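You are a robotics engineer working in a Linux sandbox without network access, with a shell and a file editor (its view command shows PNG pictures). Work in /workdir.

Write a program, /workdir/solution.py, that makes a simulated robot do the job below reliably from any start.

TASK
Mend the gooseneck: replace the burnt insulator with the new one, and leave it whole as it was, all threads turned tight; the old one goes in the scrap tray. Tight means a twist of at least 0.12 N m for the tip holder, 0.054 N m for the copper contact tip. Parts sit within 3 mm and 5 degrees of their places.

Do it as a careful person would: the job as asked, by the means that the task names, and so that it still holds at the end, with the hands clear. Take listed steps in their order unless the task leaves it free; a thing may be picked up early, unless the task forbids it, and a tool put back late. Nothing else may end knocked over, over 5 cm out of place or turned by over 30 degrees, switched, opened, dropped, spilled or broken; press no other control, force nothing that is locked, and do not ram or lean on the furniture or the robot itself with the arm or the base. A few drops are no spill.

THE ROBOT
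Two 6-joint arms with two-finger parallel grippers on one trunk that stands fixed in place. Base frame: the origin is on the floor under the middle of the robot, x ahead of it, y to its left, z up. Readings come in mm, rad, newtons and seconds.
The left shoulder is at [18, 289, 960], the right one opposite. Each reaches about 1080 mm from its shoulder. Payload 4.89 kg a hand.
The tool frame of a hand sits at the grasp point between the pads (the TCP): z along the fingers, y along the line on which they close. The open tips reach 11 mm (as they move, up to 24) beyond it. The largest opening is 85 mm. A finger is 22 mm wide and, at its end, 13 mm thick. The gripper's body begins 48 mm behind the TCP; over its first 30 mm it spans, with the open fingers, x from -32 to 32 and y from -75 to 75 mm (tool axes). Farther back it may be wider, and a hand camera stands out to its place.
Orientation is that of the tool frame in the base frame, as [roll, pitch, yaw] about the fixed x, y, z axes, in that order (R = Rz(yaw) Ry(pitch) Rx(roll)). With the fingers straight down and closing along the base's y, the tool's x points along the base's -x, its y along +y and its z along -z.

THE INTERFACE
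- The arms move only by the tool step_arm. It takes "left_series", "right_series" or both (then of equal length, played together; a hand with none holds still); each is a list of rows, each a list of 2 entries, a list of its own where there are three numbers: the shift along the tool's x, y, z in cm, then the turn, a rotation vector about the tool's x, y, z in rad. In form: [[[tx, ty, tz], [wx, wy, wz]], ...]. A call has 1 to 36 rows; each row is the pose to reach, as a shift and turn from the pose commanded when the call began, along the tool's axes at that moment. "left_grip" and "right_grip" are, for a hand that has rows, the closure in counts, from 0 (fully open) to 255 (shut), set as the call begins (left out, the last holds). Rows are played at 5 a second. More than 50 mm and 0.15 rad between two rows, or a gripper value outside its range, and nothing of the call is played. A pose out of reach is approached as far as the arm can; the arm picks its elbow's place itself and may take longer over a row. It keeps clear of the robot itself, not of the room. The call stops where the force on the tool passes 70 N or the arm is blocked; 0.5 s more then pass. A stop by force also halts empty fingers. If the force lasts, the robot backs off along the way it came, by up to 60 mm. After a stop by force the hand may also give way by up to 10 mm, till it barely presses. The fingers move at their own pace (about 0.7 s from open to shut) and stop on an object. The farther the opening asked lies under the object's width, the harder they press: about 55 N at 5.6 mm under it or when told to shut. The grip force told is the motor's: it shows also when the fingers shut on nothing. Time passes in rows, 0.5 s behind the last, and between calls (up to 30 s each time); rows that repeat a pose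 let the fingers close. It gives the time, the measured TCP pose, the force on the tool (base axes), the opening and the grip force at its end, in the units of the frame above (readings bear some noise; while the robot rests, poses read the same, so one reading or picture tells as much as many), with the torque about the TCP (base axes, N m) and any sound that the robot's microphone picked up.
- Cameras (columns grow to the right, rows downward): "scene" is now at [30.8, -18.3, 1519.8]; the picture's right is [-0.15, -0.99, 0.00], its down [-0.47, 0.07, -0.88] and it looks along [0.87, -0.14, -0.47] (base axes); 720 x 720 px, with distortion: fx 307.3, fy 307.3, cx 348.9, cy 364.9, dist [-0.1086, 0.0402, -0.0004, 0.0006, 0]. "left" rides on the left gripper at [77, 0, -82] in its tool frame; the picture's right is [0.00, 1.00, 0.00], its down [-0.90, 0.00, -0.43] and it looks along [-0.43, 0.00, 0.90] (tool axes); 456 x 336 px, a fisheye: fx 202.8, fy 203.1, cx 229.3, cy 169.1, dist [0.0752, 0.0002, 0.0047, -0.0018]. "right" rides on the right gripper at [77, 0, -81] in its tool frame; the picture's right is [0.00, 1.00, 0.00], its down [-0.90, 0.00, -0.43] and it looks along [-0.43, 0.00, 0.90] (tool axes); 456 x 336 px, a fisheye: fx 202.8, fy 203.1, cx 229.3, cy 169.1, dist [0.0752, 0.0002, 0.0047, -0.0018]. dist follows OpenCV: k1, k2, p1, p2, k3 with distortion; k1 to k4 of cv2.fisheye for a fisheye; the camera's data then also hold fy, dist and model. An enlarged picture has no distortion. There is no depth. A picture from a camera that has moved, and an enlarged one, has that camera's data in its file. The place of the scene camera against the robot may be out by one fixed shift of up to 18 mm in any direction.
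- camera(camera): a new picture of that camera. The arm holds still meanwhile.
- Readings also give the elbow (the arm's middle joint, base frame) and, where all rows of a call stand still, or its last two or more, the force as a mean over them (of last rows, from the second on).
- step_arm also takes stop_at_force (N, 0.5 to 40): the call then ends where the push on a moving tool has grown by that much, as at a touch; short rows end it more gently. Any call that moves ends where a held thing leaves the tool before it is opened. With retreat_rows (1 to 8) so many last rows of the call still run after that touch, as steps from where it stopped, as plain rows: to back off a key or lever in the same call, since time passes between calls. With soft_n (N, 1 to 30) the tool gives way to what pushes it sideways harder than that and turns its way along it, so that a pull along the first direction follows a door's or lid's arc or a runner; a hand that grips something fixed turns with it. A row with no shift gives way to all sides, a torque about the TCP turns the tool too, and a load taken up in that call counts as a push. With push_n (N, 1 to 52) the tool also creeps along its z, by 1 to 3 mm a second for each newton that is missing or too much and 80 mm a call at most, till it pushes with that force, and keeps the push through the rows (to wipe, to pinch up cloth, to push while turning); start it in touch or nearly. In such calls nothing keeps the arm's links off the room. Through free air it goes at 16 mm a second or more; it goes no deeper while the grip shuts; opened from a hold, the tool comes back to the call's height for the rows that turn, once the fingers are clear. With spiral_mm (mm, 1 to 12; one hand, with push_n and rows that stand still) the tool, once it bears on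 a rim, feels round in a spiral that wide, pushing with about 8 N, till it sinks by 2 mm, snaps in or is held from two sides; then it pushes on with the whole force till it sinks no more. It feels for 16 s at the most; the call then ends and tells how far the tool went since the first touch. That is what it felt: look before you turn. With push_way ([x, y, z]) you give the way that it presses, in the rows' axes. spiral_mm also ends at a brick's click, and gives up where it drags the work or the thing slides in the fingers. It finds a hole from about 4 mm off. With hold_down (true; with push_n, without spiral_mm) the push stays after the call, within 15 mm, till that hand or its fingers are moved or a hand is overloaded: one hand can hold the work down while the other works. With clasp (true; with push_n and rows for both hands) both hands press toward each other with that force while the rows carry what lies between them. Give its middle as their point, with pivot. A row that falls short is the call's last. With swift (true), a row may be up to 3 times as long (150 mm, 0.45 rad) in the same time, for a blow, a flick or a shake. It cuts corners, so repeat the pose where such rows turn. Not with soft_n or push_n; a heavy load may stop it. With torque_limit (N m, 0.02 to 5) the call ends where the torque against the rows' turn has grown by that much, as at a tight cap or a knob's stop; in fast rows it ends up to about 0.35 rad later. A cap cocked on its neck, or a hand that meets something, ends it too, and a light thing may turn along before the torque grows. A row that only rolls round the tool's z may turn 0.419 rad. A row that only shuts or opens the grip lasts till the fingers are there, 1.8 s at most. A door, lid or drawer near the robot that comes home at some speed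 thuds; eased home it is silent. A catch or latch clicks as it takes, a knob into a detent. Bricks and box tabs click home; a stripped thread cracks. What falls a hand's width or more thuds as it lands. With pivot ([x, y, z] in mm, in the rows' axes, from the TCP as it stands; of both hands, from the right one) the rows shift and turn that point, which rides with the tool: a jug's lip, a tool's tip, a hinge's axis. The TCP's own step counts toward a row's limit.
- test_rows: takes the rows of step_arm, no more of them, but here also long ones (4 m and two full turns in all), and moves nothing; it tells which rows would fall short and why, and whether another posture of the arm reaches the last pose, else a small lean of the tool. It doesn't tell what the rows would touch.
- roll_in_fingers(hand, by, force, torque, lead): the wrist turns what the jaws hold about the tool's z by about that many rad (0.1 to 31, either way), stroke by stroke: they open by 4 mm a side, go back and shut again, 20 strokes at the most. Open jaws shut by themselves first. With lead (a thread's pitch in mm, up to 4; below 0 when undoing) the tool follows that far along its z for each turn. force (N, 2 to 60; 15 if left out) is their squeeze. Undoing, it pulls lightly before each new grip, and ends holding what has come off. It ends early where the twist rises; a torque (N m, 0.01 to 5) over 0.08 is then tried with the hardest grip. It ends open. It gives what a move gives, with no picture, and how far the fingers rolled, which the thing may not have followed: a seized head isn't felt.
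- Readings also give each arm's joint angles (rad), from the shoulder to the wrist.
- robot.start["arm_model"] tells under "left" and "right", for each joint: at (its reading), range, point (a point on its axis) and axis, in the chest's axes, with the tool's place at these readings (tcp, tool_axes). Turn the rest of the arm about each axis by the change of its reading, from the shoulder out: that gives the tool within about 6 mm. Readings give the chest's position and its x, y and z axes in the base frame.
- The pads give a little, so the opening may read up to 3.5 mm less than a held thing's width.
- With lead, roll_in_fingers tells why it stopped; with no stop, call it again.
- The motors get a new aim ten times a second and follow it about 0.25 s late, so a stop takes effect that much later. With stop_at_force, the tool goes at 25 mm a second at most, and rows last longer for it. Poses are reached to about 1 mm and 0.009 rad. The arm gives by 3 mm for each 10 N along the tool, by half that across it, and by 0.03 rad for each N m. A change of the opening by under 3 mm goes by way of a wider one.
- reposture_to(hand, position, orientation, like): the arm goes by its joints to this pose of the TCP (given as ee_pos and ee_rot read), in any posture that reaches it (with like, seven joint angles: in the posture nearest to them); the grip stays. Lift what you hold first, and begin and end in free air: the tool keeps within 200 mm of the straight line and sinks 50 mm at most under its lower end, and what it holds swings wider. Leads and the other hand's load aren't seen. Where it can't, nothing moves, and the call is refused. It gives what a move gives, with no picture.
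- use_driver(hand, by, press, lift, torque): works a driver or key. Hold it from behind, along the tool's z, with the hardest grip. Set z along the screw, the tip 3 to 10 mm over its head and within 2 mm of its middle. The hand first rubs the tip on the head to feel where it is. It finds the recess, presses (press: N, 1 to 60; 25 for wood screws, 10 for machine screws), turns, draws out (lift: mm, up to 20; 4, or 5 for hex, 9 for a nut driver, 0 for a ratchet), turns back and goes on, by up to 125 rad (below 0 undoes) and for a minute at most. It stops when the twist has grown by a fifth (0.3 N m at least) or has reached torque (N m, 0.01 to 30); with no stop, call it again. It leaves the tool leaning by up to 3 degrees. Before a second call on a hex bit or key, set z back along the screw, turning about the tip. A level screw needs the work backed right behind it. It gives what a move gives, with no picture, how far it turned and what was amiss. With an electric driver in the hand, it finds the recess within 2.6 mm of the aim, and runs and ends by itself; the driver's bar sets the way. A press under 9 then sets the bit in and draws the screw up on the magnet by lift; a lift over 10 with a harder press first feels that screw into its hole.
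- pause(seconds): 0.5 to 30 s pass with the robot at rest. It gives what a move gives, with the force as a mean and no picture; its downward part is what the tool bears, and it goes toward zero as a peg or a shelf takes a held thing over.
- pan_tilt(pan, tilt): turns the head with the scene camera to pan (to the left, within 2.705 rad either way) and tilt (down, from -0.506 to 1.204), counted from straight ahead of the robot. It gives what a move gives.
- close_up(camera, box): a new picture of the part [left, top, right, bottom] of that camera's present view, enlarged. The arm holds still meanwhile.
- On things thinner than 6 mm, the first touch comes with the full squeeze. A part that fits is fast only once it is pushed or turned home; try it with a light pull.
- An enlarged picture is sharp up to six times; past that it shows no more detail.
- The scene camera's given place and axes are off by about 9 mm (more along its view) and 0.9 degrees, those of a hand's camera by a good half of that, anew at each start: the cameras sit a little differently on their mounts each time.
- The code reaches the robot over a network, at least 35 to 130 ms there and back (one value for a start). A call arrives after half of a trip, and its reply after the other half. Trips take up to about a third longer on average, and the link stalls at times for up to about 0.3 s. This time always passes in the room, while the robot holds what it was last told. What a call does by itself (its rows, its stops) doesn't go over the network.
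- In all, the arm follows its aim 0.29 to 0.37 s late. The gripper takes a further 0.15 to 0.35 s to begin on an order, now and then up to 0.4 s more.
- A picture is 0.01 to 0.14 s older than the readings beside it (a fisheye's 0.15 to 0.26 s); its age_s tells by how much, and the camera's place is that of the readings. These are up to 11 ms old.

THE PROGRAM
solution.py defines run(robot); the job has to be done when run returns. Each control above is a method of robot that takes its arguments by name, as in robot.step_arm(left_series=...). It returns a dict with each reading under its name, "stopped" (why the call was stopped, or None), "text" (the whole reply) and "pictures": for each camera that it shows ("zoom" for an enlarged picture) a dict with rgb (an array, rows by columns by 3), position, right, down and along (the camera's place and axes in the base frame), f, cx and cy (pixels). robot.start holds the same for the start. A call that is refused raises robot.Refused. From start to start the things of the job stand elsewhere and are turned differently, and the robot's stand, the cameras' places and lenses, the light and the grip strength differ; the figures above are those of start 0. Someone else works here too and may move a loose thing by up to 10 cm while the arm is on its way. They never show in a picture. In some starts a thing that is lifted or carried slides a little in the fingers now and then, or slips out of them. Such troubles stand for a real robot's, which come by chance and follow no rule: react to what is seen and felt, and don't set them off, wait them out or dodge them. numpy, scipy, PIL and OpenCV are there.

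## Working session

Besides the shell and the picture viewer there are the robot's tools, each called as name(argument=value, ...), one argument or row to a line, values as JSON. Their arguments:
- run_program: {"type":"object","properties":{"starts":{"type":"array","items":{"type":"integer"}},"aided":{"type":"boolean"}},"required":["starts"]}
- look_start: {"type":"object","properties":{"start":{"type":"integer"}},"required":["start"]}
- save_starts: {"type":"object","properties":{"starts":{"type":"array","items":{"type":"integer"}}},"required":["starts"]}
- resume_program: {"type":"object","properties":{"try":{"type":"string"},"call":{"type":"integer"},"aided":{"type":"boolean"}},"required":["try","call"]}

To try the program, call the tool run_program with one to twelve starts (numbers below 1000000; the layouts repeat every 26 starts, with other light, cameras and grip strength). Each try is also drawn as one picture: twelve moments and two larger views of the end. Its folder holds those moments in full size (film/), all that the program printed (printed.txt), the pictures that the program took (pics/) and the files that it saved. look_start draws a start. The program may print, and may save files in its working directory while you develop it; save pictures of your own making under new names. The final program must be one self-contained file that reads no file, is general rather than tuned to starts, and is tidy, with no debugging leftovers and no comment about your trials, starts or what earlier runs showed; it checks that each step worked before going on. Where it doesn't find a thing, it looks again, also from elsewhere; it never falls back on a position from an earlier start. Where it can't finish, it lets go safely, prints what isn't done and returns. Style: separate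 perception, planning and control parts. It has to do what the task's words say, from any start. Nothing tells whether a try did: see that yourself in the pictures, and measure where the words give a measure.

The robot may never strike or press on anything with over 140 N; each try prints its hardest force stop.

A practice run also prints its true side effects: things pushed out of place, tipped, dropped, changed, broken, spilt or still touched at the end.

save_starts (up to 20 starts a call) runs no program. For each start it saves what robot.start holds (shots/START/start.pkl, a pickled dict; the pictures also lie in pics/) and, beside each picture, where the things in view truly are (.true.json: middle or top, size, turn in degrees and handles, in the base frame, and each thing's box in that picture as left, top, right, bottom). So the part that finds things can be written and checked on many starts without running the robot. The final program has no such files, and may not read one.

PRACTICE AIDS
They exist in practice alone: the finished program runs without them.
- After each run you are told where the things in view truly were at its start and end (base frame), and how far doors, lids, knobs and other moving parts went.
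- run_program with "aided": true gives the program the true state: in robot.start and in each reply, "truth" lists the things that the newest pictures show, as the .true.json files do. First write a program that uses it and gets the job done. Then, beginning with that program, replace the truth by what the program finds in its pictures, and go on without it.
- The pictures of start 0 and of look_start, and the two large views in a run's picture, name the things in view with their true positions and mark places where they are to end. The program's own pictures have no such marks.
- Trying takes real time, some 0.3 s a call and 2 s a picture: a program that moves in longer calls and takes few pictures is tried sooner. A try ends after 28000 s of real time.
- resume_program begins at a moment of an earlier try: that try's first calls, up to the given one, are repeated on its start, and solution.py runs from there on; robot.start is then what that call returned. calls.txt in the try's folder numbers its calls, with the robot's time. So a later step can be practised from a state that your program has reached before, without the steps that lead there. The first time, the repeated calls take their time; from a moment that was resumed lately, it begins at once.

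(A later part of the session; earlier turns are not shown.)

```bash
cd /workdir/dev; cat src/3_perception*
```

```text
# ----------------------------------------------------------------------------
# Perception
# ----------------------------------------------------------------------------

SEEN = 0.4      # share of an outline that has to lie on edges for a thing to count as seen
SEAT_SPREAD = (4, 4, 8, 0.01, 0.01, 0.01)   # how far a camera may sit from where it is told


def told_frame(picture):
    return Pose(picture["position"], np.array([picture[key] for key in ("right", "down", "along")], float).T)


def tone(colours, wood):
    """Brightness, redness and blueness of colours against that of the bench."""
    ratio = np.log((colours + 4) / (wood + 4))
    return np.stack([ratio.mean(-1), ratio[..., 0] - ratio[..., 1], ratio[..., 2] - ratio[..., 1]], -1)


class Lens:
    """Maps points of a camera's frame to pixels, and pixels to rays."""

    def __init__(self, picture):
        self.size = np.array(picture["rgb"].shape[1::-1])
        self.focal = np.array([picture["f"], picture.get("fy", picture["f"])])
        self.centre = np.array([picture["cx"], picture["cy"]]) - 0.5
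        self.bend = [*picture["dist"][::-1], 1] if picture.get("model") == "fisheye" else None

    def _radius(self, angle):
        return np.tan(angle) if self.bend is None else angle * np.polyval(self.bend, angle ** 2)

    def project(self, local):
        aside = np.hypot(local[..., :1], local[..., 1:2]) + 1e-9
        angle = np.minimum(np.arctan2(aside, local[..., 2:]), 1.5)
        return local[..., :2] / aside * self._radius(angle) * self.focal + self.centre

    def ray(self, pixel):
        flat, angles = (pixel - self.centre) / self.focal, np.linspace(0, 1.5, 300)
        angle = np.interp(np.linalg.norm(flat), self._radius(angles), angles)
        return np.append(unit(flat) * math.sin(angle), math.cos(angle))


class Eye:
    """A hand camera, with what has been learnt of how it truly sits on the hand."""

    def __init__(self, picture, tool):
        self.lens, self.told = Lens(picture), tool.inverse() @ told_frame(picture)
        self.error = np.zeros(6)

    def corrected(self, told):
        return told @ Pose(self.error[:3], turn(self.error[3:]))

    def frame(self, tool):
        return self.corrected(tool @ self.told)

    def box_round(self, points, tool):
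        """The square of the wide picture that holds these points."""
        pixels = self.lens.project(self.frame(tool).to_local(points))
        low, high = pixels.min(0), pixels.max(0)
        half = np.clip((high - low).max() / 2 + 8, 38, self.lens.size.min() / 2)
        centre = np.clip((low + high) / 2, half, self.lens.size - half)
        return [int(value) for value in (*(centre - half), *(centre + half))]


class View:
    """One picture of a hand camera."""

    DIRECTIONS = 12

    def __init__(self, picture, eye, tool, opening):
        self.eye, self.tool, self.opening = eye, tool, opening
        self.lens, self.told = Lens(picture), told_frame(picture)
        self.rgb = cv2.GaussianBlur(np.float32(picture["rgb"]), (0, 0), 1.0)

    @property
    def camera(self):
        return self.eye.corrected(self.told)

    def project(self, points):
        return self.lens.project(self.camera.to_local(points))

    def grain(self, point):
        """The size of a pixel at a point, in mm."""
        return self.camera.to_local(point)[2] / self.lens.focal[0]

    def cell(self, pixels):
        whole = np.clip(np.rint(pixels), 0, self.lens.size - 1).astype(int)
        return whole[..., 1], whole[..., 0]

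    def colours(self, points):
        return self.rgb[self.cell(self.project(points))]

    def sees(self, points):
        """Which points are in the picture and not behind the hand."""
        pixels, eye = self.project(points), self.tool.to_local(self.camera.origin)
        boxes = finger_boxes(self.opening)
        way = (self.tool.to_local(points) - eye)[..., None, None, :] + 1e-9
        cuts = (np.concatenate([boxes, boxes * (1, -1, 1)]) - eye) / way
        enter, leave = cuts.min(-2).max(-1), cuts.max(-2).min(-1)
        hidden = ((enter < leave) & (enter > 0) & (enter < 0.97)).any(-1)
        framed = ((pixels > 1) & (pixels < self.lens.size - 2)).all(-1)
        return framed & ~hidden & (unit(self.camera.to_local(points))[..., 2] > 0.52)

    @cached_property
    def _nearest_edges(self):
        """For each direction and pixel, where the nearest sharp edge of that direction is."""
        light = cv2.GaussianBlur(self.rgb.mean(2), (0, 0), 4)[..., None] + 25
        dx, dy = (cv2.Sobel(self.rgb, cv2.CV_32F, *order, scale=1 / 8) / light for order in ((1, 0), (0, 1)))
        xx, yy, xy = (dx * dx).sum(2), (dy * dy).sum(2), (dx * dy).sum(2)
        strength = np.sqrt((xx + yy + np.hypot(xx - yy, 2 * xy)) / 2)
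        angle = np.arctan2(2 * xy, xx - yy) / 2
        (rows, cols), nx, ny = np.indices(strength.shape, np.float32), np.cos(angle), np.sin(angle)
        ahead, behind, far_ahead, far_behind = (
            cv2.remap(strength, cols + k * nx, rows + k * ny, cv2.INTER_LINEAR) for k in (1, -1, 3, -3))
        floor = max(0.016, 3 * np.percentile(strength, 25))
        sharp = (strength - (far_ahead + far_behind) / 2 > floor) | (strength > 6 * floor)
        ridge = sharp & (strength > ahead) & (strength >= behind)
        offset = (ahead - behind) / (2 * (2 * strength - ahead - behind) + 1e-9)
        exact = np.dstack([cols + offset * nx, rows + offset * ny])
        nearest = np.full((self.DIRECTIONS, *exact.shape), -1e4, np.float32)
        for k in range(self.DIRECTIONS):
            edge = ridge & (abs(np.sin(angle - k * math.pi / self.DIRECTIONS)) < 0.33)
            if edge.any():
                labels = cv2.distanceTransformWithLabels(np.uint8(~edge), cv2.DIST_L2, 3,
                                                         labelType=cv2.DIST_LABEL_PIXEL)[1]
                nearest[k] = exact[edge][labels - 1]
        return nearest

    def to_edges(self, pixels, normals):
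        """The steps from pixels to the nearest edges that face like `normals`."""
        direction = np.rint(np.arctan2(normals[:, 1], normals[:, 0]) * self.DIRECTIONS / math.pi).astype(int)
        return self._nearest_edges[(direction % self.DIRECTIONS, *self.cell(pixels))] - pixels

    def outline(self, shape, pose):
        """The shape's own points on the edges that show, with their pixels and normals."""
        points, tangents = shape.edges(pose.to_local(self.camera.origin))
        shown = self.sees(pose.to_world(points))
        points, tangents = points[shown], tangents[shown]
        pixels = self.project(pose.to_world(points))
        along = self.project(pose.to_world(points + 0.01 * tangents)) - pixels
        return points, pixels, unit(along[:, ::-1] * (1, -1))

    def _closeness(self, pixels, normals, reach):
        """From 1 for pixels on an edge to 0 for those out of reach of any."""
        return np.clip(1 - (self.to_edges(pixels, normals) ** 2).sum(-1) / max(2.0, reach) ** 2, 0, 1)

    def agreement(self, shape, pose, shifts=np.zeros((1, 3)), reach=0.6):
        """For each shift of the pose, the share of the outline that lies within reach of edges."""
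        points, _, normals = self.outline(shape, pose)
        if len(points) < 20:
            return np.zeros(len(shifts))
        every, grain = len(points) * len(shifts) // 600_000 + 1, self.grain(pose.to_world(shape.middle))
        pixels = self.project(pose.to_world(points[::every]) + shifts[:, None])
        return self._closeness(pixels, normals[::every], reach / grain).mean(1)

    def weakest_side(self, shape, pose):
        """The agreement of that side of the outline which fits worst; one stray edge cannot raise it."""
        _, pixels, normals = self.outline(shape, pose)
        if len(pixels) < 20:
            return 0.0
        closeness = self._closeness(pixels, normals, 0.6 / self.grain(pose.to_world(shape.middle)))
        ways = np.linalg.svd(pixels - pixels.mean(0), full_matrices=False)[0].T
        return min(closeness[way >= np.percentile(way, 62)].mean() for way in (*ways, *-ways))


def agreement(views, shape, pose, *scanned):
    return np.mean([view.agreement(shape, pose, *scanned) for view in views], 0)


def refine(views, shape, place, start, spread, expected=None):
    """Fit the numbers that `place` turns into the shape's pose, to the edges of the views."""
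    numbers, spread = np.array(start, float), np.array(spread, float)
    expected = numbers.copy() if expected is None else expected
    for reach in (2.0, 1.4, 1.0, 0.8, 0.6, 0.6):
        pose, matrix, pull = place(numbers), np.eye(len(spread)), (expected - numbers) / spread
        for view, (points, pixels, normals) in [(view, view.outline(shape, pose)) for view in views]:
            moved = [view.project(place(numbers + nudge).to_world(points)) for nudge in np.diag(spread * 1e-3)]
            slopes = ((moved - pixels) * normals).sum(-1) * 1e3
            steps, grain = view.to_edges(pixels, normals), view.grain(place(numbers).to_world(shape.middle))
            weights = np.clip(1 - (steps ** 2).sum(1) / (reach * max(4.0, 1.3 / grain)) ** 2, 0, 1) ** 2
            weights /= 25 * max(0.5, 0.3 / grain) ** 2      # neighbouring points err together
            matrix += slopes * weights @ slopes.T
            pull += slopes @ (weights * (steps * normals).sum(1))
        numbers += spread * np.linalg.solve(matrix, pull)
    place(numbers)
    return numbers


def adjust(views, shape, pose, spread, axes=np.eye(3)):
    """The pose, shifted along and turned about `axes` by about `spread`, to fit the edges."""
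    def place(numbers):
        return pose.turned(axes @ numbers[3:], pose.to_world(shape.middle)).shifted(axes @ numbers[:3])
    return place(refine(views, shape, place, np.zeros(6), spread))


def scan(views, shape, guesses, shifts, reach):
    """The best fitting of all guessed poses under all shifts."""
    poses = [guess.spun(spin) for guess in guesses for spin in shape.spins]
    scores = np.array([agreement(views, shape, pose, shifts, reach) for pose in poses])
    pose, shift = np.unravel_index(scores.argmax(), scores.shape)
    return poses[pose].shifted(shifts[shift])


def blue_rays(view):
    """The directions in which a wide picture shows blue patches, the largest first."""
    shade = tone(view.rgb, np.median(view.rgb[view.rgb.max(2) > 20], 0))
    _, _, stats, centres = cv2.connectedComponentsWithStats(np.uint8((shade[..., 1] < -0.3) & (shade[..., 2] > 0.1)))
    areas = stats[:, cv2.CC_STAT_AREA]
    return [view.camera.axes @ view.lens.ray(centres[k]) for k in np.argsort(-areas)[:5] if k and areas[k] > 150]


def blue_spots(view, others):
    """Places where the view and another one both show something blue."""
    for other in others:
        for first, second in itertools.product(blue_rays(view), blue_rays(other)):
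            baseline = other.camera.origin - view.camera.origin
            depths = np.linalg.lstsq(np.c_[first, -second], baseline, rcond=None)[0]
            miss = np.linalg.norm(np.c_[first, -second] @ depths - baseline)
            if miss < 25 and 150 < depths[0] < 900:
                yield view.camera.origin + depths[0] * first


def neck_fit(views, neck):
    """How well the neck fits: the lesser fit of its two ends, as the plate alone is alike either way round."""
    return min(agreement(views, PLATE, neck)[0], agreement(views, NOZZLE.shape, neck.shifted(UP * NOZZLE.seat))[0])


def find_neck(view, spot):
    """The rough pose of the neck, if this blue spot is its foot: a plate with a copper nozzle over it."""
    middle, poses = PLATE.middle + 15 * UP, []
    wood = np.median(view.colours(spot + lattice(span(120, 10), span(120, 10), [0])), 0)
    guesses = [Pose.upright(spot - turn(UP * yaw) @ middle, yaw) for yaw in np.arange(0, math.tau, 0.1)]
    rough = scan([view], WHOLE_NECK, guesses, lattice(span(30, 5), span(30, 5), span(20, 20)), 7)
    for half_turn in (0, math.pi):
        guesses = [rough.turned(UP * (half_turn + yaw), rough.to_world(middle)) for yaw in span(0.09, 0.03)]
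        pose = scan([view], WHOLE_NECK, guesses, lattice(span(14, 2), span(14, 2), span(20, 5)), 3)
        pose = adjust([view], WHOLE_NECK, pose, (5, 5, 10, 0.01, 0.01, 0.05))
        if view.agreement(PLATE, pose)[0] > SEEN and has_tint(view, NOZZLE, pose.shifted(UP * NOZZLE.seat), wood):
            poses.append(pose)
    pose = max(poses, key=lambda pose: neck_fit([view], pose), default=None)
    return pose and Pose.upright(pose.origin, pose.yaw)


def calibrate(views, neck, neck_spread):
    """Learn how the views' camera sits, along with the neck's pose; None if they do not fit."""
    eye, marks = views[0].eye, WHOLE_NECK.skin[::20]
    expected, spread = np.r_[neck.origin, neck.yaw, np.zeros(6)], np.r_[neck_spread, SEAT_SPREAD]

    def place(numbers):
        eye.error = numbers[4:]
        return Pose.upright(numbers[:3], numbers[3])

    def apparent(view):
        shifts = lattice(span(24, 2), span(24, 2), span(16, 8)) @ view.camera.axes.T
        pose = scan([view], WHOLE_NECK, [neck], shifts, 3.5)
        return view.project(adjust([view], WHOLE_NECK, pose, (5, 5, 5, 0.02, 0.02, 0.02)).to_world(marks))

    def misfit(numbers):
        points = place(numbers).to_world(marks)
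        errors = [(view.project(points) - pixels).ravel() / 4 for view, pixels in zip(views, seen)]
        return np.concatenate([*errors, (numbers - expected) / spread])

    seen = [apparent(view) for view in views]
    numbers = least_squares(misfit, expected, x_scale=spread, loss="soft_l1").x
    for _ in range(2):
        numbers = refine(views, WHOLE_NECK, place, numbers, spread, expected)
    neck = place(numbers)
    return neck if neck_fit(views, neck) > SEEN else None


class BenchMap:
    """The bench round the neck as from above, merged from wide pictures."""

    CELL = 4.0

    def __init__(self, views, neck):
        rows, cols = span(400, self.CELL), span(600, self.CELL)
        self.cells = (neck.origin + lattice(rows, cols, [0])).reshape(len(rows), len(cols), 3)
        round_neck, tones = apart(self.cells, neck.origin) < 220, []
        for view in views:
            colours, shown = view.colours(self.cells), view.sees(self.cells)
            if (shown & round_neck).sum() > 3000:
                shade = tone(colours, np.median(colours[shown & round_neck], 0))
                tones.append(np.ma.array(shade, mask=np.repeat(~shown[..., None], 3, 2)))
        merged = np.ma.median(np.ma.stack(tones), 0)
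        self.bright, self.red, self.blue = np.moveaxis(np.float32(merged.filled(0)), 2, 0)
        self.known = ~np.ma.getmaskarray(merged)[..., 0]
        edges = [Pose.upright(neck.origin, yaw) for yaw in span(0.4, 0.02)]
        edge = scan(views[:2], BENCH_EDGE, edges, lattice(np.arange(-390, -90, 2), [0], [0]), 8)
        self.inland = edge.to_local(self.cells)[..., 0]
        self.plain = (abs(self.red) < 0.2) & (abs(self.blue - self.red) < 0.22) & (self.bright > -0.5)
        free = cv2.medianBlur(np.uint8(self.plain & self.known & (self.inland > 0)), 3)
        self.elbow_room = cv2.distanceTransform(np.pad(free, 1), cv2.DIST_L2, 5)[1:-1, 1:-1] * self.CELL

    def index(self, points):
        whole = np.rint((points - self.cells[0, 0])[..., :2] / self.CELL).astype(int)
        return tuple(np.moveaxis(np.clip(whole, 0, np.array(self.known.shape) - 1), -1, 0))

    def _patch(self, mask, half, yaws, open_behind=False):
        """The pose of a rectangle that the mask fills, with plain bench round it; None if there is none."""
        side = span(np.hypot(*half) + 20, self.CELL)
        mask, best, pose = np.float32(mask & self.known & (self.inland > 0)), 0.25, None
        for yaw in yaws:
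            local = (lattice(side, side, [0]) @ turn(UP * yaw)).reshape(len(side), -1, 3)
            beyond = (abs(local[..., :2]) - half).max(-1)
            inside, rim = beyond < 0, (beyond > 4) & (beyond < 18) & ~(open_behind & (local[..., 0] > 0))
            filled, clear = (cv2.filter2D(image, -1, kernel / kernel.sum(), borderType=cv2.BORDER_CONSTANT)
                             for image, kernel in ((mask, inside), (self.plain * (1 - mask), rim)))
            score = filled * clear
            if score.max() > best:
                best, pose = score.max(), Pose.upright(self.cells.reshape(-1, 3)[score.argmax()], yaw)
        return pose

    def block(self):
        return self._patch((self.bright < -0.45) & (abs(self.red) < 0.3), BLOCK.half + 4, span(math.pi / 2, 0.1))

    def tray(self):
        return self._patch(self.red > 0.35, (75, 75), [0])

    def leaflet(self):
        pose = self._patch(self._white(), (16, 230), span(0.7, 0.02), open_behind=True)
        return pose and pose @ Pose((-16, 0, 0))

    def white_spot(self):
        within_reach = self.inland < 500
        return self._patch(self._white() & within_reach, (14, 14), [0])

    def _white(self):
        return (self.blue - self.red > 0.08) & (self.bright > -0.1) & (self.red > -0.3)


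def find_fixture(views, shape, guess, distance):
    """The pose of a flat thing on the bench within some distance of a guess, or None."""
    side = span(distance, 4)
    pose = scan(views, shape, [guess.spun(yaw) for yaw in span(math.pi / 2, 0.06)], lattice(side, side, [0]), 6)
    pose = adjust(views, shape, pose, (3, 3, 0.2, 1e-4, 1e-4, 0.05))
    return pose if agreement(views, shape, pose)[0] > SEEN * 0.75 else None


def resting_poses(part, tilts):
    """The part at these tilts from upright, its middle over the origin and its lowest point level with it."""
    for tilt in tilts:
        count = max(24, part.shape.length // 2) if math.sin(tilt) > 0.5 else 8 if math.sin(tilt) > 0.01 else 1
        for heading in np.arange(count) * math.tau / count:
            axes = turn(UP * heading) @ turn((0, tilt, 0))
            if not part.two_way or axes[2, 2] + 1e-3 * math.sin(heading + 0.01) > 0:
                middle, lowest = axes @ part.shape.middle, (part.shape.skin @ axes.T)[:, 2].min()
                yield Pose((-middle[0], -middle[1], -lowest), axes)


def candidates(views, part, ground, tilts):
    """Rough poses in which the part may rest on some of the ground points, the likeliest first."""
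    ground, found = ground[views[0].sees(ground + UP * part.shape.radius)], []
    if len(ground) == 0:
        return []
    centre = ground.mean(0)
    for rest in resting_poses(part, tilts):
        scores = agreement(views, part.shape, rest.shifted(centre), ground - centre, 2.5)
        for _ in range(2):
            found.append((scores.max(), rest.shifted(ground[scores.argmax()])))
            scores[apart(ground, ground[scores.argmax()]) < part.width] = 0
    return [pose for _, pose in sorted(found, key=lambda entry: -entry[0])]


def has_tint(view, part, pose, wood):
    """Whether the picture has the part's colour where the part would be."""
    points = pose.to_world(part.shape.middle + 0.8 * (part.shape.skin - part.shape.middle))
    points = points[view.sees(points)]
    if len(points) < 10:
        return False
    shade = tone(view.colours(points), wood)
    tint = (np.percentile(shade[:, 0], 70), *np.median(shade[:, 1:], 0))
    return bool(np.all(np.greater(tint, part.tint[0]) & np.less(tint, part.tint[1])))


def find_near(views, part, guess, distance):
    """The pose of a resting part within some distance of a guess, and how well it fits."""
    side, flat = span(distance, 0.8), abs(guess.axis[2]) > 0.999
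    swings = [0.0] if flat else span(0.11, 2.4 / part.shape.length)
    guesses = [guess.turned(UP * swing, guess.to_world(part.shape.middle)) for swing in swings]
    pose = scan(views, part.shape, guesses, lattice(side, side, [0]), 1.2)
    height, tilt = 3.0 if len(views) > 1 else 0.2, 1e-4 if flat else 0.1
    for _ in range(1 if flat else 2):
        pose = adjust(views, part.shape, pose, (2, 2, height, tilt, tilt, 0.2))
    if not flat and abs(pose.axis[2]) > 0.995:
        level = turn(np.cross(pose.axis, UP * np.sign(pose.axis[2]))) @ pose.axes
        return find_near(views, part, Pose(pose.origin, level), 2)
    return pose, agreement(views, part.shape, pose)[0]


def best_fit(views, part, guesses):
    """The best pose that any of the first few guesses leads to, and how well it fits."""
    fits = [find_near(views, part, guess, 2.5) for guess in guesses[:6]]
    return max(fits, key=lambda fit: fit[1], default=(None, 0.0))


def find_on_axis(views, part, low, rise):
    """The part's pose when it sits up to `rise` above the pose `low`, and how well it fits there."""
    shifts, tilt = lattice(span(0.7, 0.7), span(0.7, 0.7), np.arange(-3, rise, 0.8)), part.shape.length / 950
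    guesses = [low.turned(vector, low.origin) for vector in lattice(span(tilt, 0.03), span(tilt, 0.03), [0])]
    pose = scan(views, part.shape, guesses, shifts, 1.0)
    pose = adjust(views, part.shape, pose, (0.4, 0.4, 2, tilt / 6, tilt / 6, 0.2))
    return pose, agreement(views, part.shape, pose)[0]


def find_in_hand(view, part, hold):
    """The part's pose in the tool frame: `hold`, unless it is plainly seen to have slid or tipped."""
    shape, tool, expected = part.shape, view.tool, view.tool @ hold
    slides = np.arange(-min(shape.length, 35), shape.length / 4, 0.7)[:, None] * UP

    def fitted(tilt, shifts):
        guess = expected.turned(tilt * tool.axes[:, 1], tool.to_world(UP * (FINGERTIP - 2)))
        found = scan([view], shape, [guess], shifts @ turn(tilt * tool.axes[:, 1]).T, 1.0)
        found = adjust([view], shape, found, (0.5, 0.5, 2, 0.01, 0.05, 0.2), tool.axes)
        return found, view.agreement(shape, found)[0]

    pose, fit = fitted(0.0, np.zeros((1, 3)))
    for tilts in ([0.0], span(0.37, 0.12)):
        other, other_fit = max((fitted(tilt, slides) for tilt in tilts), key=lambda found: found[1])
        if other_fit > fit + 0.1:
            pose, fit = other, other_fit
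        if fit > 1.5 * SEEN:
            break
    moved = np.linalg.norm(pose.origin - expected.origin) > 2 or pose.axis @ expected.axis < math.cos(0.06)
    return tool.inverse() @ pose if moved and fit > SEEN else hold
```

```bash
cd /workdir/dev; cat src/4_planning*
```

```text
# ----------------------------------------------------------------------------
# Planning
# ----------------------------------------------------------------------------

HOVER = 45.0        # height over the bench at which the hand passes small things
WRIST_ROLL = 2.9    # how far the wrist may roll either way
FLAT = math.pi / 3  # from one spanner flat to the next
LEANS = np.arange(-16, 10) * 0.07   # less far towards the camera, which would meet the bench
REST = np.array([400, 0, 210])      # where an idle hand waits, from its shoulder


class Room:
    """What is known of the bench and of where each thing is."""

    def __init__(self):
        self.neck = self.map = self.leaflet = None
        self.fixtures = {}      # the poses of the block and the tray, by their shapes
        self.places = {}        # the poses of the parts
        self.hemmed_in = None   # a part that the others are being moved away from

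    def set_neck(self, neck):
        self.neck = neck
        self.places.update({part: self.seat(part) for part in (BURNT, *OVER_INSULATOR)})

    def seat(self, part, rise=0.0):
        return self.neck.shifted(UP * (part.seat + rise))

    def mouth(self, part):
        """Where the part's foot is when it just leaves the neck."""
        return self.neck.origin + UP * part.mouth

    def gate(self, part):
        """Where its foot is when it passes between the neck and the open bench beyond the plate's free end."""
        return self.neck.to_world((-55, 0, part.mouth + 24)) - (25, 0, 0)

    def rise(self, part, pose):
        """How far above its seat the part is when in that pose."""
        return pose.origin[2] - self.seat(part).origin[2]

    def on_neck(self, part):
        pose = self.places.get(part)
        return (pose is not None and apart(pose.origin, self.neck.origin) < 6
                and -10 < self.rise(part, pose) < part.mouth - part.seat + 1)

    def in_tray(self, part):
        middle = self.fixtures[TRAY].to_local(self.places[part].to_world(part.shape.middle))
        return TRAY.covers(middle, -10) and middle[2] < TRAY.height

    def grounded(self, points):
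        """The points, dropped on to what is under them."""
        points = np.array(points, float)
        points[..., 2] = self.neck.origin[2]
        poses = {PLATE: self.neck, **self.fixtures}
        for shape, height in ((PLATE, PLATE_TOP), (BLOCK, BLOCK.height), (TRAY, TRAY_FLOOR)):
            if shape in poses:
                points[..., 2] += height * shape.covers(poses[shape].to_local(points))
        return points

    def dropped(self, part, pose):
        """The part's pose, lowered on to what is under it."""
        ground = self.grounded(pose.to_world(part.shape.middle))[2]
        return pose.shifted(UP * (ground - pose.to_world(part.shape.skin)[:, 2].min()))

    def other_parts(self, part):
        """Points on the surface of each part that is off the neck, but this one."""
        return {other: pose.to_world(other.shape.skin) for other, pose in self.places.items()
                if other is not part and not self.on_neck(other)}

    def neighbours(self, part, reach):
        """The loose parts within some reach of this one, the closest and tallest first."""
        skin = self.places[part].to_world(part.shape.skin)
        gaps = {other: distances(skin, cloud).min() - other.shape.length / 3
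                for other, cloud in self.other_parts(part).items()}
        return [other for other in sorted(gaps, key=gaps.get) if gaps[other] < reach]

    def obstacles(self, without=None):
        """Points on the surfaces of everything that stands on the bench."""
        clouds = [self.neck.to_world(BARE_NECK)]
        clouds += [pose.to_world(shape.skin) for shape, pose in self.fixtures.items()]
        clouds += [pose.to_world(part.shape.skin) for part, pose in self.places.items() if part is not without]
        clouds += [self.leaflet.to_world(LEAFLET)] if self.leaflet else []
        return np.concatenate(clouds)

    def open_ground(self, part, points):
        """Those of the points, grounded, where the part could have come to rest."""
        points = self.grounded(points)
        possible = self.map.inland[self.map.index(points)] > -4
        if self.leaflet:
            behind, along, _ = self.leaflet.to_local(points).T
            possible &= (behind < 5) | (abs(along) > 230)
        for cloud in self.other_parts(part).values():
            possible &= distances(points, cloud) > 4
        return points[possible]

    def peril(self, part, start, end):
        """How unwise it is to carry the part straight between these points.

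        Were it to fall, it should land softly on open bench: not on the plate or
        on another part, where it would glance off, nor near the edge or far back.
        """
        points = np.linspace(start, end, 15)
        over_things = PLATE.covers(self.neck.to_local(points), 22)
        for cloud in self.other_parts(part).values():
            over_things |= apart(points, cloud.mean(0)) < 25
        near_edge = np.maximum(0, 150 - self.map.inland[self.map.index(points)])
        back, _, height = np.moveaxis(points - self.neck.origin, -1, 0)
        per_mm = (0.5 + 6 * over_things + (near_edge + np.maximum(0, back)) / 30) * height / 120
        return per_mm.mean(0) * np.linalg.norm(end - start, axis=-1)

    def free_spots(self, part):
        """Spots with room round them to stand the part on, those with a safe and short way to the neck first."""
        from_neck = apart(self.map.cells, self.neck.origin)
        roomy = (self.map.elbow_room > 40) & (self.map.inland > 85) & (from_neck > 112) & (from_neck < 400)
        spots = self.open_ground(part, self.map.cells[::3, ::3][roomy[::3, ::3]])
        for other, pose in self.places.items():
            if other is not part:
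                gap = 190 if other is self.hemmed_in else 95 if NOZZLE in (part, other) else 58
                spots = spots[apart(spots, pose.to_world(other.shape.middle)) > gap]
        gate, leave_free = self.gate(part), 220 if part is NOZZLE else 0    # the small parts need the near spots
        cost = self.peril(part, spots + UP * HOVER, gate) + 5 * np.maximum(0, leave_free - apart(spots, gate))
        cost += 4 * np.maximum(0, 130 - self.map.inland[self.map.index(spots)]) + apart(spots, gate)
        return spots[np.argsort(cost)]

    def search_spots(self, around):
        """Spots that cover the bench, each with a turn of the hand to look from; the nearest first."""
        spots = self.neck.origin + lattice(np.arange(-110, 260, 170), span(520, 170), [0])
        looks = [(spot, side) for spot in (self.grounded(around), *spots) for side in (0.0, 1.8, -1.8)]
        return sorted(looks, key=lambda look: apart(look[0], around) + 140 * abs(look[1]) + 100 * (look[1] < 0))


def distances(points, cloud):
    """The level distance from each point to the nearest point of a cloud."""
    return KDTree(cloud[:, :2]).query(points[:, :2])[0]


def best_way(stops, is_open, tolls):
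    """The stops that lead most cheaply from the first one to the second by open legs; None if there are none."""
    queue, reached = [(0.0, 0.0, 0, [])], set()
    while queue:
        _, cost, index, way = heapq.heappop(queue)
        if index in reached or way and not is_open(stops[way[-1]], stops[index]):
            continue
        if index == 1:
            return [stops[k] for k in (*way[1:], index)]
        reached.add(index)
        for k in set(range(len(stops))) - reached:
            further = cost + stops[index].effort(stops[k]) + tolls[index, k] + 40
            heapq.heappush(queue, (further + stops[k].effort(stops[1]), further, k, [*way, index]))
    return None


@dataclass(frozen=True)
class Load:
    """A part in the fingers."""

    part: Part
    hold: Pose          # its pose in the tool frame
    square: bool        # whether it was taken standing, so that the fingers are clear of its foot

    @property
    def endwise(self):
        """Whether the fingers press on its two ends."""
        return abs(self.hold.axis[1]) > 0.7

    @property
    def width(self):
        return self.part.shape.length if self.endwise else self.part.width

    @property
    def standing_lean(self):
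        """The lean of the hand at which the part is upright."""
        return math.atan2(-self.hold.axis[0], -self.hold.axis[2])

    @property
    def resting_lean(self):
        """The lean at which it is put down: upright if the hand leans so far, or else on its side or head."""
        leans = (wrapped(self.standing_lean + quarters * math.pi / 2) for quarters in (0, 1, -1, 2))
        lean = 0.0 if self.endwise else next(lean for lean in leans if LEANS[0] - 0.1 < lean < LEANS[-1] + 0.1)
        return max(lean, LEANS[0])

    @property
    def turns_left(self):
        """How many quarter turns it will still be from upright once it is put down."""
        quarters = 1 if self.endwise else round(abs(wrapped(self.standing_lean - self.resting_lean)) / (math.pi / 2))
        return quarters % 2 if self.part.two_way else quarters

    @property
    def bite(self):
        """How far within the edges of the pads it is touched."""
        length = self.part.shape.length
        heights = np.array([length / 2]) if self.endwise else np.linspace(1, length - 1, 30)
        x, _, z = self.hold.to_world(heights[:, None] * UP).T
        return np.minimum(PAD - abs(x), FINGERTIP - z).max()

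    def middle(self, stance):
        return stance.pose.to_world(self.hold.to_world(self.part.shape.middle))

    def standing(self, foot, yaw):
        return Stance.carrying(self.hold.origin, foot, yaw, self.standing_lean)

    def resting(self, spot, yaw):
        """The stance at which the part or a fingertip touches the ground at that spot."""
        stance = Stance.carrying(self.hold.to_world(self.part.shape.middle), spot, yaw, self.resting_lean)
        points = [*self.hold.to_world(self.part.shape.skin), *FINGERTIP_CORNERS]
        return stance.shifted(UP * (spot[2] - stance.pose.to_world(points)[:, 2].min()))


@dataclass(frozen=True)
class Grasp:
    hover: Stance
    stance: Stance
    opening: float
    load: Load


def lift_over(part):
    """How far the hand rises from a part on the bench to be clear of it."""
    return max(HOVER, part.shape.length - part.grip + 14)


def gripping(part, pose, yaw, lean, ground=-math.inf, offset=0.0):
    """The stance that takes a part in that pose, `offset` beyond its usual place, and the load that it makes."""
    corner, (heading, closing, _) = PAD * abs(math.sin(lean)), turn(UP * yaw).T
    if pose.axis[2] > 0.75:
        point = pose.to_world(UP * (part.grip + corner)) + offset * heading
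    elif abs(pose.axis @ closing) > 0.7:
        point = pose.to_world(part.shape.middle) - 5 * UP + offset * heading
    else:
        point = pose.to_world(UP * (part.waist + offset * max(1, part.shape.length / 28))) - 5 * UP
    point[2] = max(point[2], ground + corner + 1.2)
    stance = Stance.carrying(UP * FINGERTIP, point, yaw, lean)
    return stance, Load(part, stance.pose.inverse() @ pose, pose.axis[2] > 0.995 and not offset)


class Planner:
    """Chooses stances and routes for one arm."""

    TO_WRIST, WRIST_LINK, SIDE_STEP, WRIST_RADIUS, STRETCH = 242.0, 100.0, 134.0, 62.0, 814.0

    def __init__(self, room, shoulder):
        self.room, self.shoulder = room, shoulder
        self.inward = -math.copysign(1, shoulder[1])
        self.idle_hand = shoulder * (1, -1, 1) + REST
        self.failures = []      # the stances at which taking a part did not work

    def ahead(self, point):
        """The heading of the arm when its wrist is over that point."""
        way = point - self.shoulder
        side_step = self.SIDE_STEP / max(apart(point, self.shoulder), self.SIDE_STEP)
        return math.atan2(way[1], way[0]) - self.inward * math.asin(side_step)

    def roll_left(self, stance, way):
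        """How far the upright hand can still turn to the left (way 1) or to the right (way -1)."""
        return WRIST_ROLL - way * (stance.yaw - self.ahead(stance.position))

    def wrist_joints(self, stance):
        """The middles of the three wrist joints, or None if the stance is out of reach."""
        tool = stance.pose
        last = tool.origin - self.TO_WRIST * tool.axis
        heading = self.ahead(last)
        across = np.array([-math.sin(heading), math.cos(heading), 0])
        link = unit(np.cross(tool.axis, across))
        middle = last - self.WRIST_LINK * link
        roll = stance.yaw - heading
        roll += wrapped(math.atan2(-link @ tool.axes[:, 1], -link @ tool.axes[:, 0]) - roll)
        planar = middle - self.inward * self.SIDE_STEP * across
        joints = np.array([last, middle, planar])
        reached = np.linalg.norm(planar - self.shoulder) < self.STRETCH and abs(roll) < WRIST_ROLL + 0.08
        return joints if reached and apart(joints, self.idle_hand).min() > 240 else None

    def clearance(self, stance, opening, cloud, load=None):
        """How far hand, wrist and load stay from the obstacles and the bench; negative out of reach."""
        joints, tool, bench = self.wrist_joints(stance), stance.pose, self.room.neck.origin[2]
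        if joints is None:
            return -99.0
        boxes = np.concatenate([finger_boxes(opening), BODY_BOXES])
        padding = np.array([2.5, 3] + [6] * (len(boxes) - 2))
        local = tool.to_local(cloud)
        local[:, 1] = abs(local[:, 1])
        local = local[(abs(local + 80 * UP) < (140, 115, 160)).all(1), None]
        outside = np.maximum(0, np.maximum(boxes[:, 0] - local, local - boxes[:, 1]))
        lowest = tool.origin[2] + (boxes * tool.axes[2]).min(1).sum(1)
        gaps = [(np.linalg.norm(outside, axis=2) - padding).min(initial=30), (lowest[1:] - padding[1:]).min() - bench,
                np.linalg.norm(cloud[::3, None] - joints, axis=2).min() - self.WRIST_RADIUS,
                joints[:, 2].min() - self.WRIST_RADIUS - bench]
        if load:
            shape, (x, y, z) = load.part.shape, (tool @ load.hold).to_local(cloud).T
            beside, beyond = np.hypot(x, y) - shape.radius, abs(z - shape.length / 2) - shape.length / 2
            gaps.append(np.hypot(np.maximum(0, beside), np.maximum(0, beyond)).min() - 0.5)
        return min(gaps)

    def passable(self, start, end, opening, cloud, margin):
        """Whether a short straight rise of the hand keeps that margin from all that is not under it."""
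        cloud = cloud[cloud[:, 2] > start.pose.to_world(FINGERTIP_CORNERS)[:, 2].min() - 0.7]
        shares = (0, 1, 0.5, 0.25, 0.75)
        return all(self.clearance(start.toward(end, share), opening, cloud) >= margin for share in shares)

    def yaws(self, point):
        """The yaws that the wrist allows over a point, the easiest first."""
        return self.ahead(point) + np.array(sorted(span(WRIST_ROLL, math.pi / 12), key=abs))

    def route(self, start, goal, opening, load):
        """The stops of a short way that keeps clear of everything known and is safe for the load."""
        if self.room.neck is None:
            return [goal]
        cloud = self.room.obstacles(load and load.part)
        ends = [(end, max(-6, self.clearance(end, opening, cloud, load))) for end in (start, goal)]

        def clear(stance, margin):
            wanted = min(margin, *(gap - 1 + 0.2 * stance.gap(end)[0] for end, gap in ends))
            return self.clearance(stance, opening, cloud, load) > wanted

        def open_leg(here, there, margin):
            shares = np.linspace(0, 1, int(here.effort(there) / 12) + 2)[1:]
            return all(clear(here.toward(there, share), margin) for share in (*shares[::4], *shares))

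        def tolls(stops):
            if not load:
                return np.zeros((len(stops), len(stops)))
            middles = np.array([load.middle(stop) for stop in stops])
            return self.room.peril(load.part, middles[:, None], middles[None])

        margins = (12, 3) if load else (22, 12, 3)
        if tolls([start, goal])[0, 1] < 200 and open_leg(start, goal, margins[0]):
            return [goal]
        neck, levels = self.room.neck, [end.position[2] - self.room.neck.origin[2] for end in (start, goal)]
        crossings = [*neck.origin + lattice((-220, -110, 0, 110), span(260, 130), (100, 170, 240, 320)),
                     *neck.to_world(lattice((-55, 170), span(90, 90), (*levels, np.mean(levels))))]
        halts = [end.shifted(UP * rise) for end in (start, goal) for rise in (15, 30, 60, 100, 140, 175, 210)]
        halts += [end.shifted(-back * end.pose.axis) for end in (start, goal) for back in (40, 90)]
        halts += [replace(end, position=crossing) for end in (start, goal) for crossing in crossings]
        for margin in margins:
            stops = [start, goal, *(halt for halt in halts if clear(halt, margin))]
            way = best_way(stops, lambda here, there: open_leg(here, there, margin), tolls(stops))
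            if way:
                return way
        raise Trouble("there is no clear way for the arm")

    def lookout(self, point, distance, side=0.0, lean=0.0, size=20.0, opening=WIDE_OPEN):
        """A stance that aims the hand at a thing of that size with nothing in the camera's way, or None."""
        cloud = self.room.obstacles()
        screens, yaw = cloud[np.linalg.norm(cloud - point, axis=1) > size], self.ahead(point) + side
        attitudes = sorted(itertools.product(self.yaws(point), LEANS[abs(LEANS) < 0.7]),
                           key=lambda attitude: abs(attitude[0] - yaw) + 3 * abs(attitude[1] - lean))
        for attitude in attitudes:
            stance = Stance.carrying(UP * distance, point, *attitude)
            if self.clearance(stance, opening, cloud) > 10:
                sight = unit(stance.pose.to_world(CAMERA) - point)
                depth = np.maximum(0, (screens - point) @ sight)
                if np.linalg.norm(screens - point - depth[:, None] * sight, axis=1).min() > 9:
                    return stance
        return None

    def _grips(self, part, pose, leans, offsets, skews):
        """Every (strain, stance, load, width) from which a part in that pose could be lifted.

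        A part that lies askew between the fingers needs more width, and is turned into line as they close.
        """
        middle = pose.to_world(part.shape.middle)
        ground = max(self.room.grounded(middle)[2], pose.to_world(part.shape.skin)[:, 2].min() - 4)
        flipped = pose @ Pose(2 * part.shape.middle, turn((math.pi, 0, 0)))
        yaws = self.yaws(middle)
        if abs(pose.axis[2]) < 0.995:
            step = math.pi / 2 if abs(pose.axis[2]) < 0.25 and part is not NOZZLE else math.pi
            yaws = math.atan2(pose.axis[1], pose.axis[0]) + span(math.tau, step)
        ways_up = [pose, flipped] if part.two_way else [pose]
        ways_up = [way_up for way_up in ways_up if way_up.axis[2] > -0.75] or ways_up
        for way_up, yaw, lean, offset in itertools.product(ways_up, yaws, leans, offsets):
            stance, load = gripping(part, way_up, yaw, lean, ground, offset)
            if load.bite > 2:
                strain = sum((angle / (0.6 if angle > 0 else 1.0)) ** 2 for angle in (lean, load.resting_lean))
                strain += 8 * abs(lean - part.lean) * load.square + 10 * (load.turns_left + load.endwise)
                strain += abs(offset) + 5 * max(0, 3.5 - load.bite) + 0.1 * abs(yaw - self.ahead(middle))
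                for skew in skews:
                    skewed = Stance.carrying(UP * FINGERTIP, stance.pose.to_world(UP * FINGERTIP), yaw + skew, lean)
                    failed = sum(skewed.effort(failure) < 35 for failure in self.failures)
                    yield strain + 40 * abs(skew) + 25 * failed, skewed, load, load.width + 30 * abs(skew)

    def grasp(self, part, makeshift=True):
        """How to take a resting part, or None.  A makeshift hold may only serve to move it into the open."""
        cloud, pose = self.room.obstacles(part), self.room.places[part]
        approaches = ((0, 3, 18, True), (2, 0, 12, True), (4, 0, 12, False), (16, -2, 7, True), (18, -2, 7, False))
        stages = [(10, LEANS, [0], [0]), (math.inf, LEANS[1::3], span(14, 3.5), [0]),
                  (math.inf, LEANS[1::3], span(7, 7), (-0.6, -0.4, -0.2, 0.2, 0.4, 0.6))]
        fits = cache(lambda stance, opening: self.passable(stance, stance, opening, cloud, -2))
        for most, *choices in stages if makeshift else stages[:1]:
            options = itertools.product(self._grips(part, pose, *choices), approaches)
            for grip, approach in sorted(options, key=lambda option: option[0][0] + option[1][0]):
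                (strain, stance, load, width), (risk, margin, play, straight_down) = grip, approach
                way = UP if straight_down else -stance.pose.axis
                hover = stance.shifted(way / way[2] * lift_over(part))
                if strain + risk < most and fits(stance, width + 7) and self.passable(
                        stance, hover, width + play, cloud, margin):
                    return Grasp(hover, stance, width + play, load)
        return None

    def neck_grasp(self, part):
        """How to take a part that sits on the neck, with the wrist ready to undo a thread."""
        pose = self.room.places[part]
        yaw = self.ahead(pose.origin)
        if part.tight:
            yaw += (self.room.neck.yaw + part.flats - yaw + WRIST_ROLL) % FLAT - WRIST_ROLL
        stance, load = gripping(part, pose, yaw, part.lean)
        return Grasp(self.over_neck(load, yaw), stance, part.width + 12, load)

    def over_neck(self, load, yaw):
        """The stance at which both the load and, had they let go of it, the fingers are clear of the neck."""
        part = load.part
        rise = max(part.mouth - part.seat + 10, part.shape.length - part.grip + 5)
        return load.standing(self.room.seat(part, rise).origin, yaw)

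    def fitting_yaw(self, load):
        """The yaw at which the load, as it is held, can be fitted to the neck, or None."""
        part, neck = load.part, self.room.neck.origin
        if not load.square or part.tight and (abs(load.standing_lean) > 0.04 or abs(load.hold.origin[0]) > 2):
            return None
        cloud = self.room.obstacles(part)
        cloud = cloud[apart(cloud, neck) > 15]
        for yaw in [self.ahead(neck) + WRIST_ROLL - 0.1] if part.tight else self.yaws(neck):
            seated = load.standing(self.room.seat(part).origin, yaw)
            if self.passable(seated, self.over_neck(load, yaw), part.width + 12, cloud, 0):
                return yaw
        return None

    def setting_yaws(self, load, spot, margin=3.0):
        """The yaws at which the load can be put down on that spot, the easiest first."""
        cloud, part = self.room.obstacles(load.part), load.part
        for yaw in self.yaws(spot):
            stance = load.resting(spot, yaw)
            if self.passable(stance, stance.shifted(UP * lift_over(part)), load.width + 14, cloud, margin):
                yield yaw

    def takes_easily(self, part, pose):
        """Whether a part in that pose could be taken just as it is best held, or best stood up."""
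        cloud, attitudes = self.room.obstacles(part), [(yaw, part.lean) for yaw in self.yaws(pose.origin)[:13]]
        if abs(pose.axis[2]) < 0.5:
            attitudes = [(yaw, 0.49) for yaw, _ in attitudes if turn(UP * yaw)[:, 0] @ pose.axis < -0.95]
        stances = (gripping(part, pose, *attitude, self.room.neck.origin[2])[0] for attitude in attitudes)
        return any(self.passable(stance, stance.shifted(UP * (lift_over(part) + 20)), part.width + 18, cloud, 12)
                   for stance in stances)

    def parking(self, load, taker):
        """A spot and a yaw to put the load down at; if it can be, where the planner `taker` takes it easily."""
        for choosy, spot in itertools.product((True, False), self.room.free_spots(load.part)):
            for yaw in itertools.islice(self.setting_yaws(load, spot), None if load.turns_left == 1 else 1):
                if not choosy or taker.takes_easily(load.part, load.resting(spot, yaw).pose @ load.hold):
                    return spot, yaw
        raise Trouble("there is no free spot on the bench")
```

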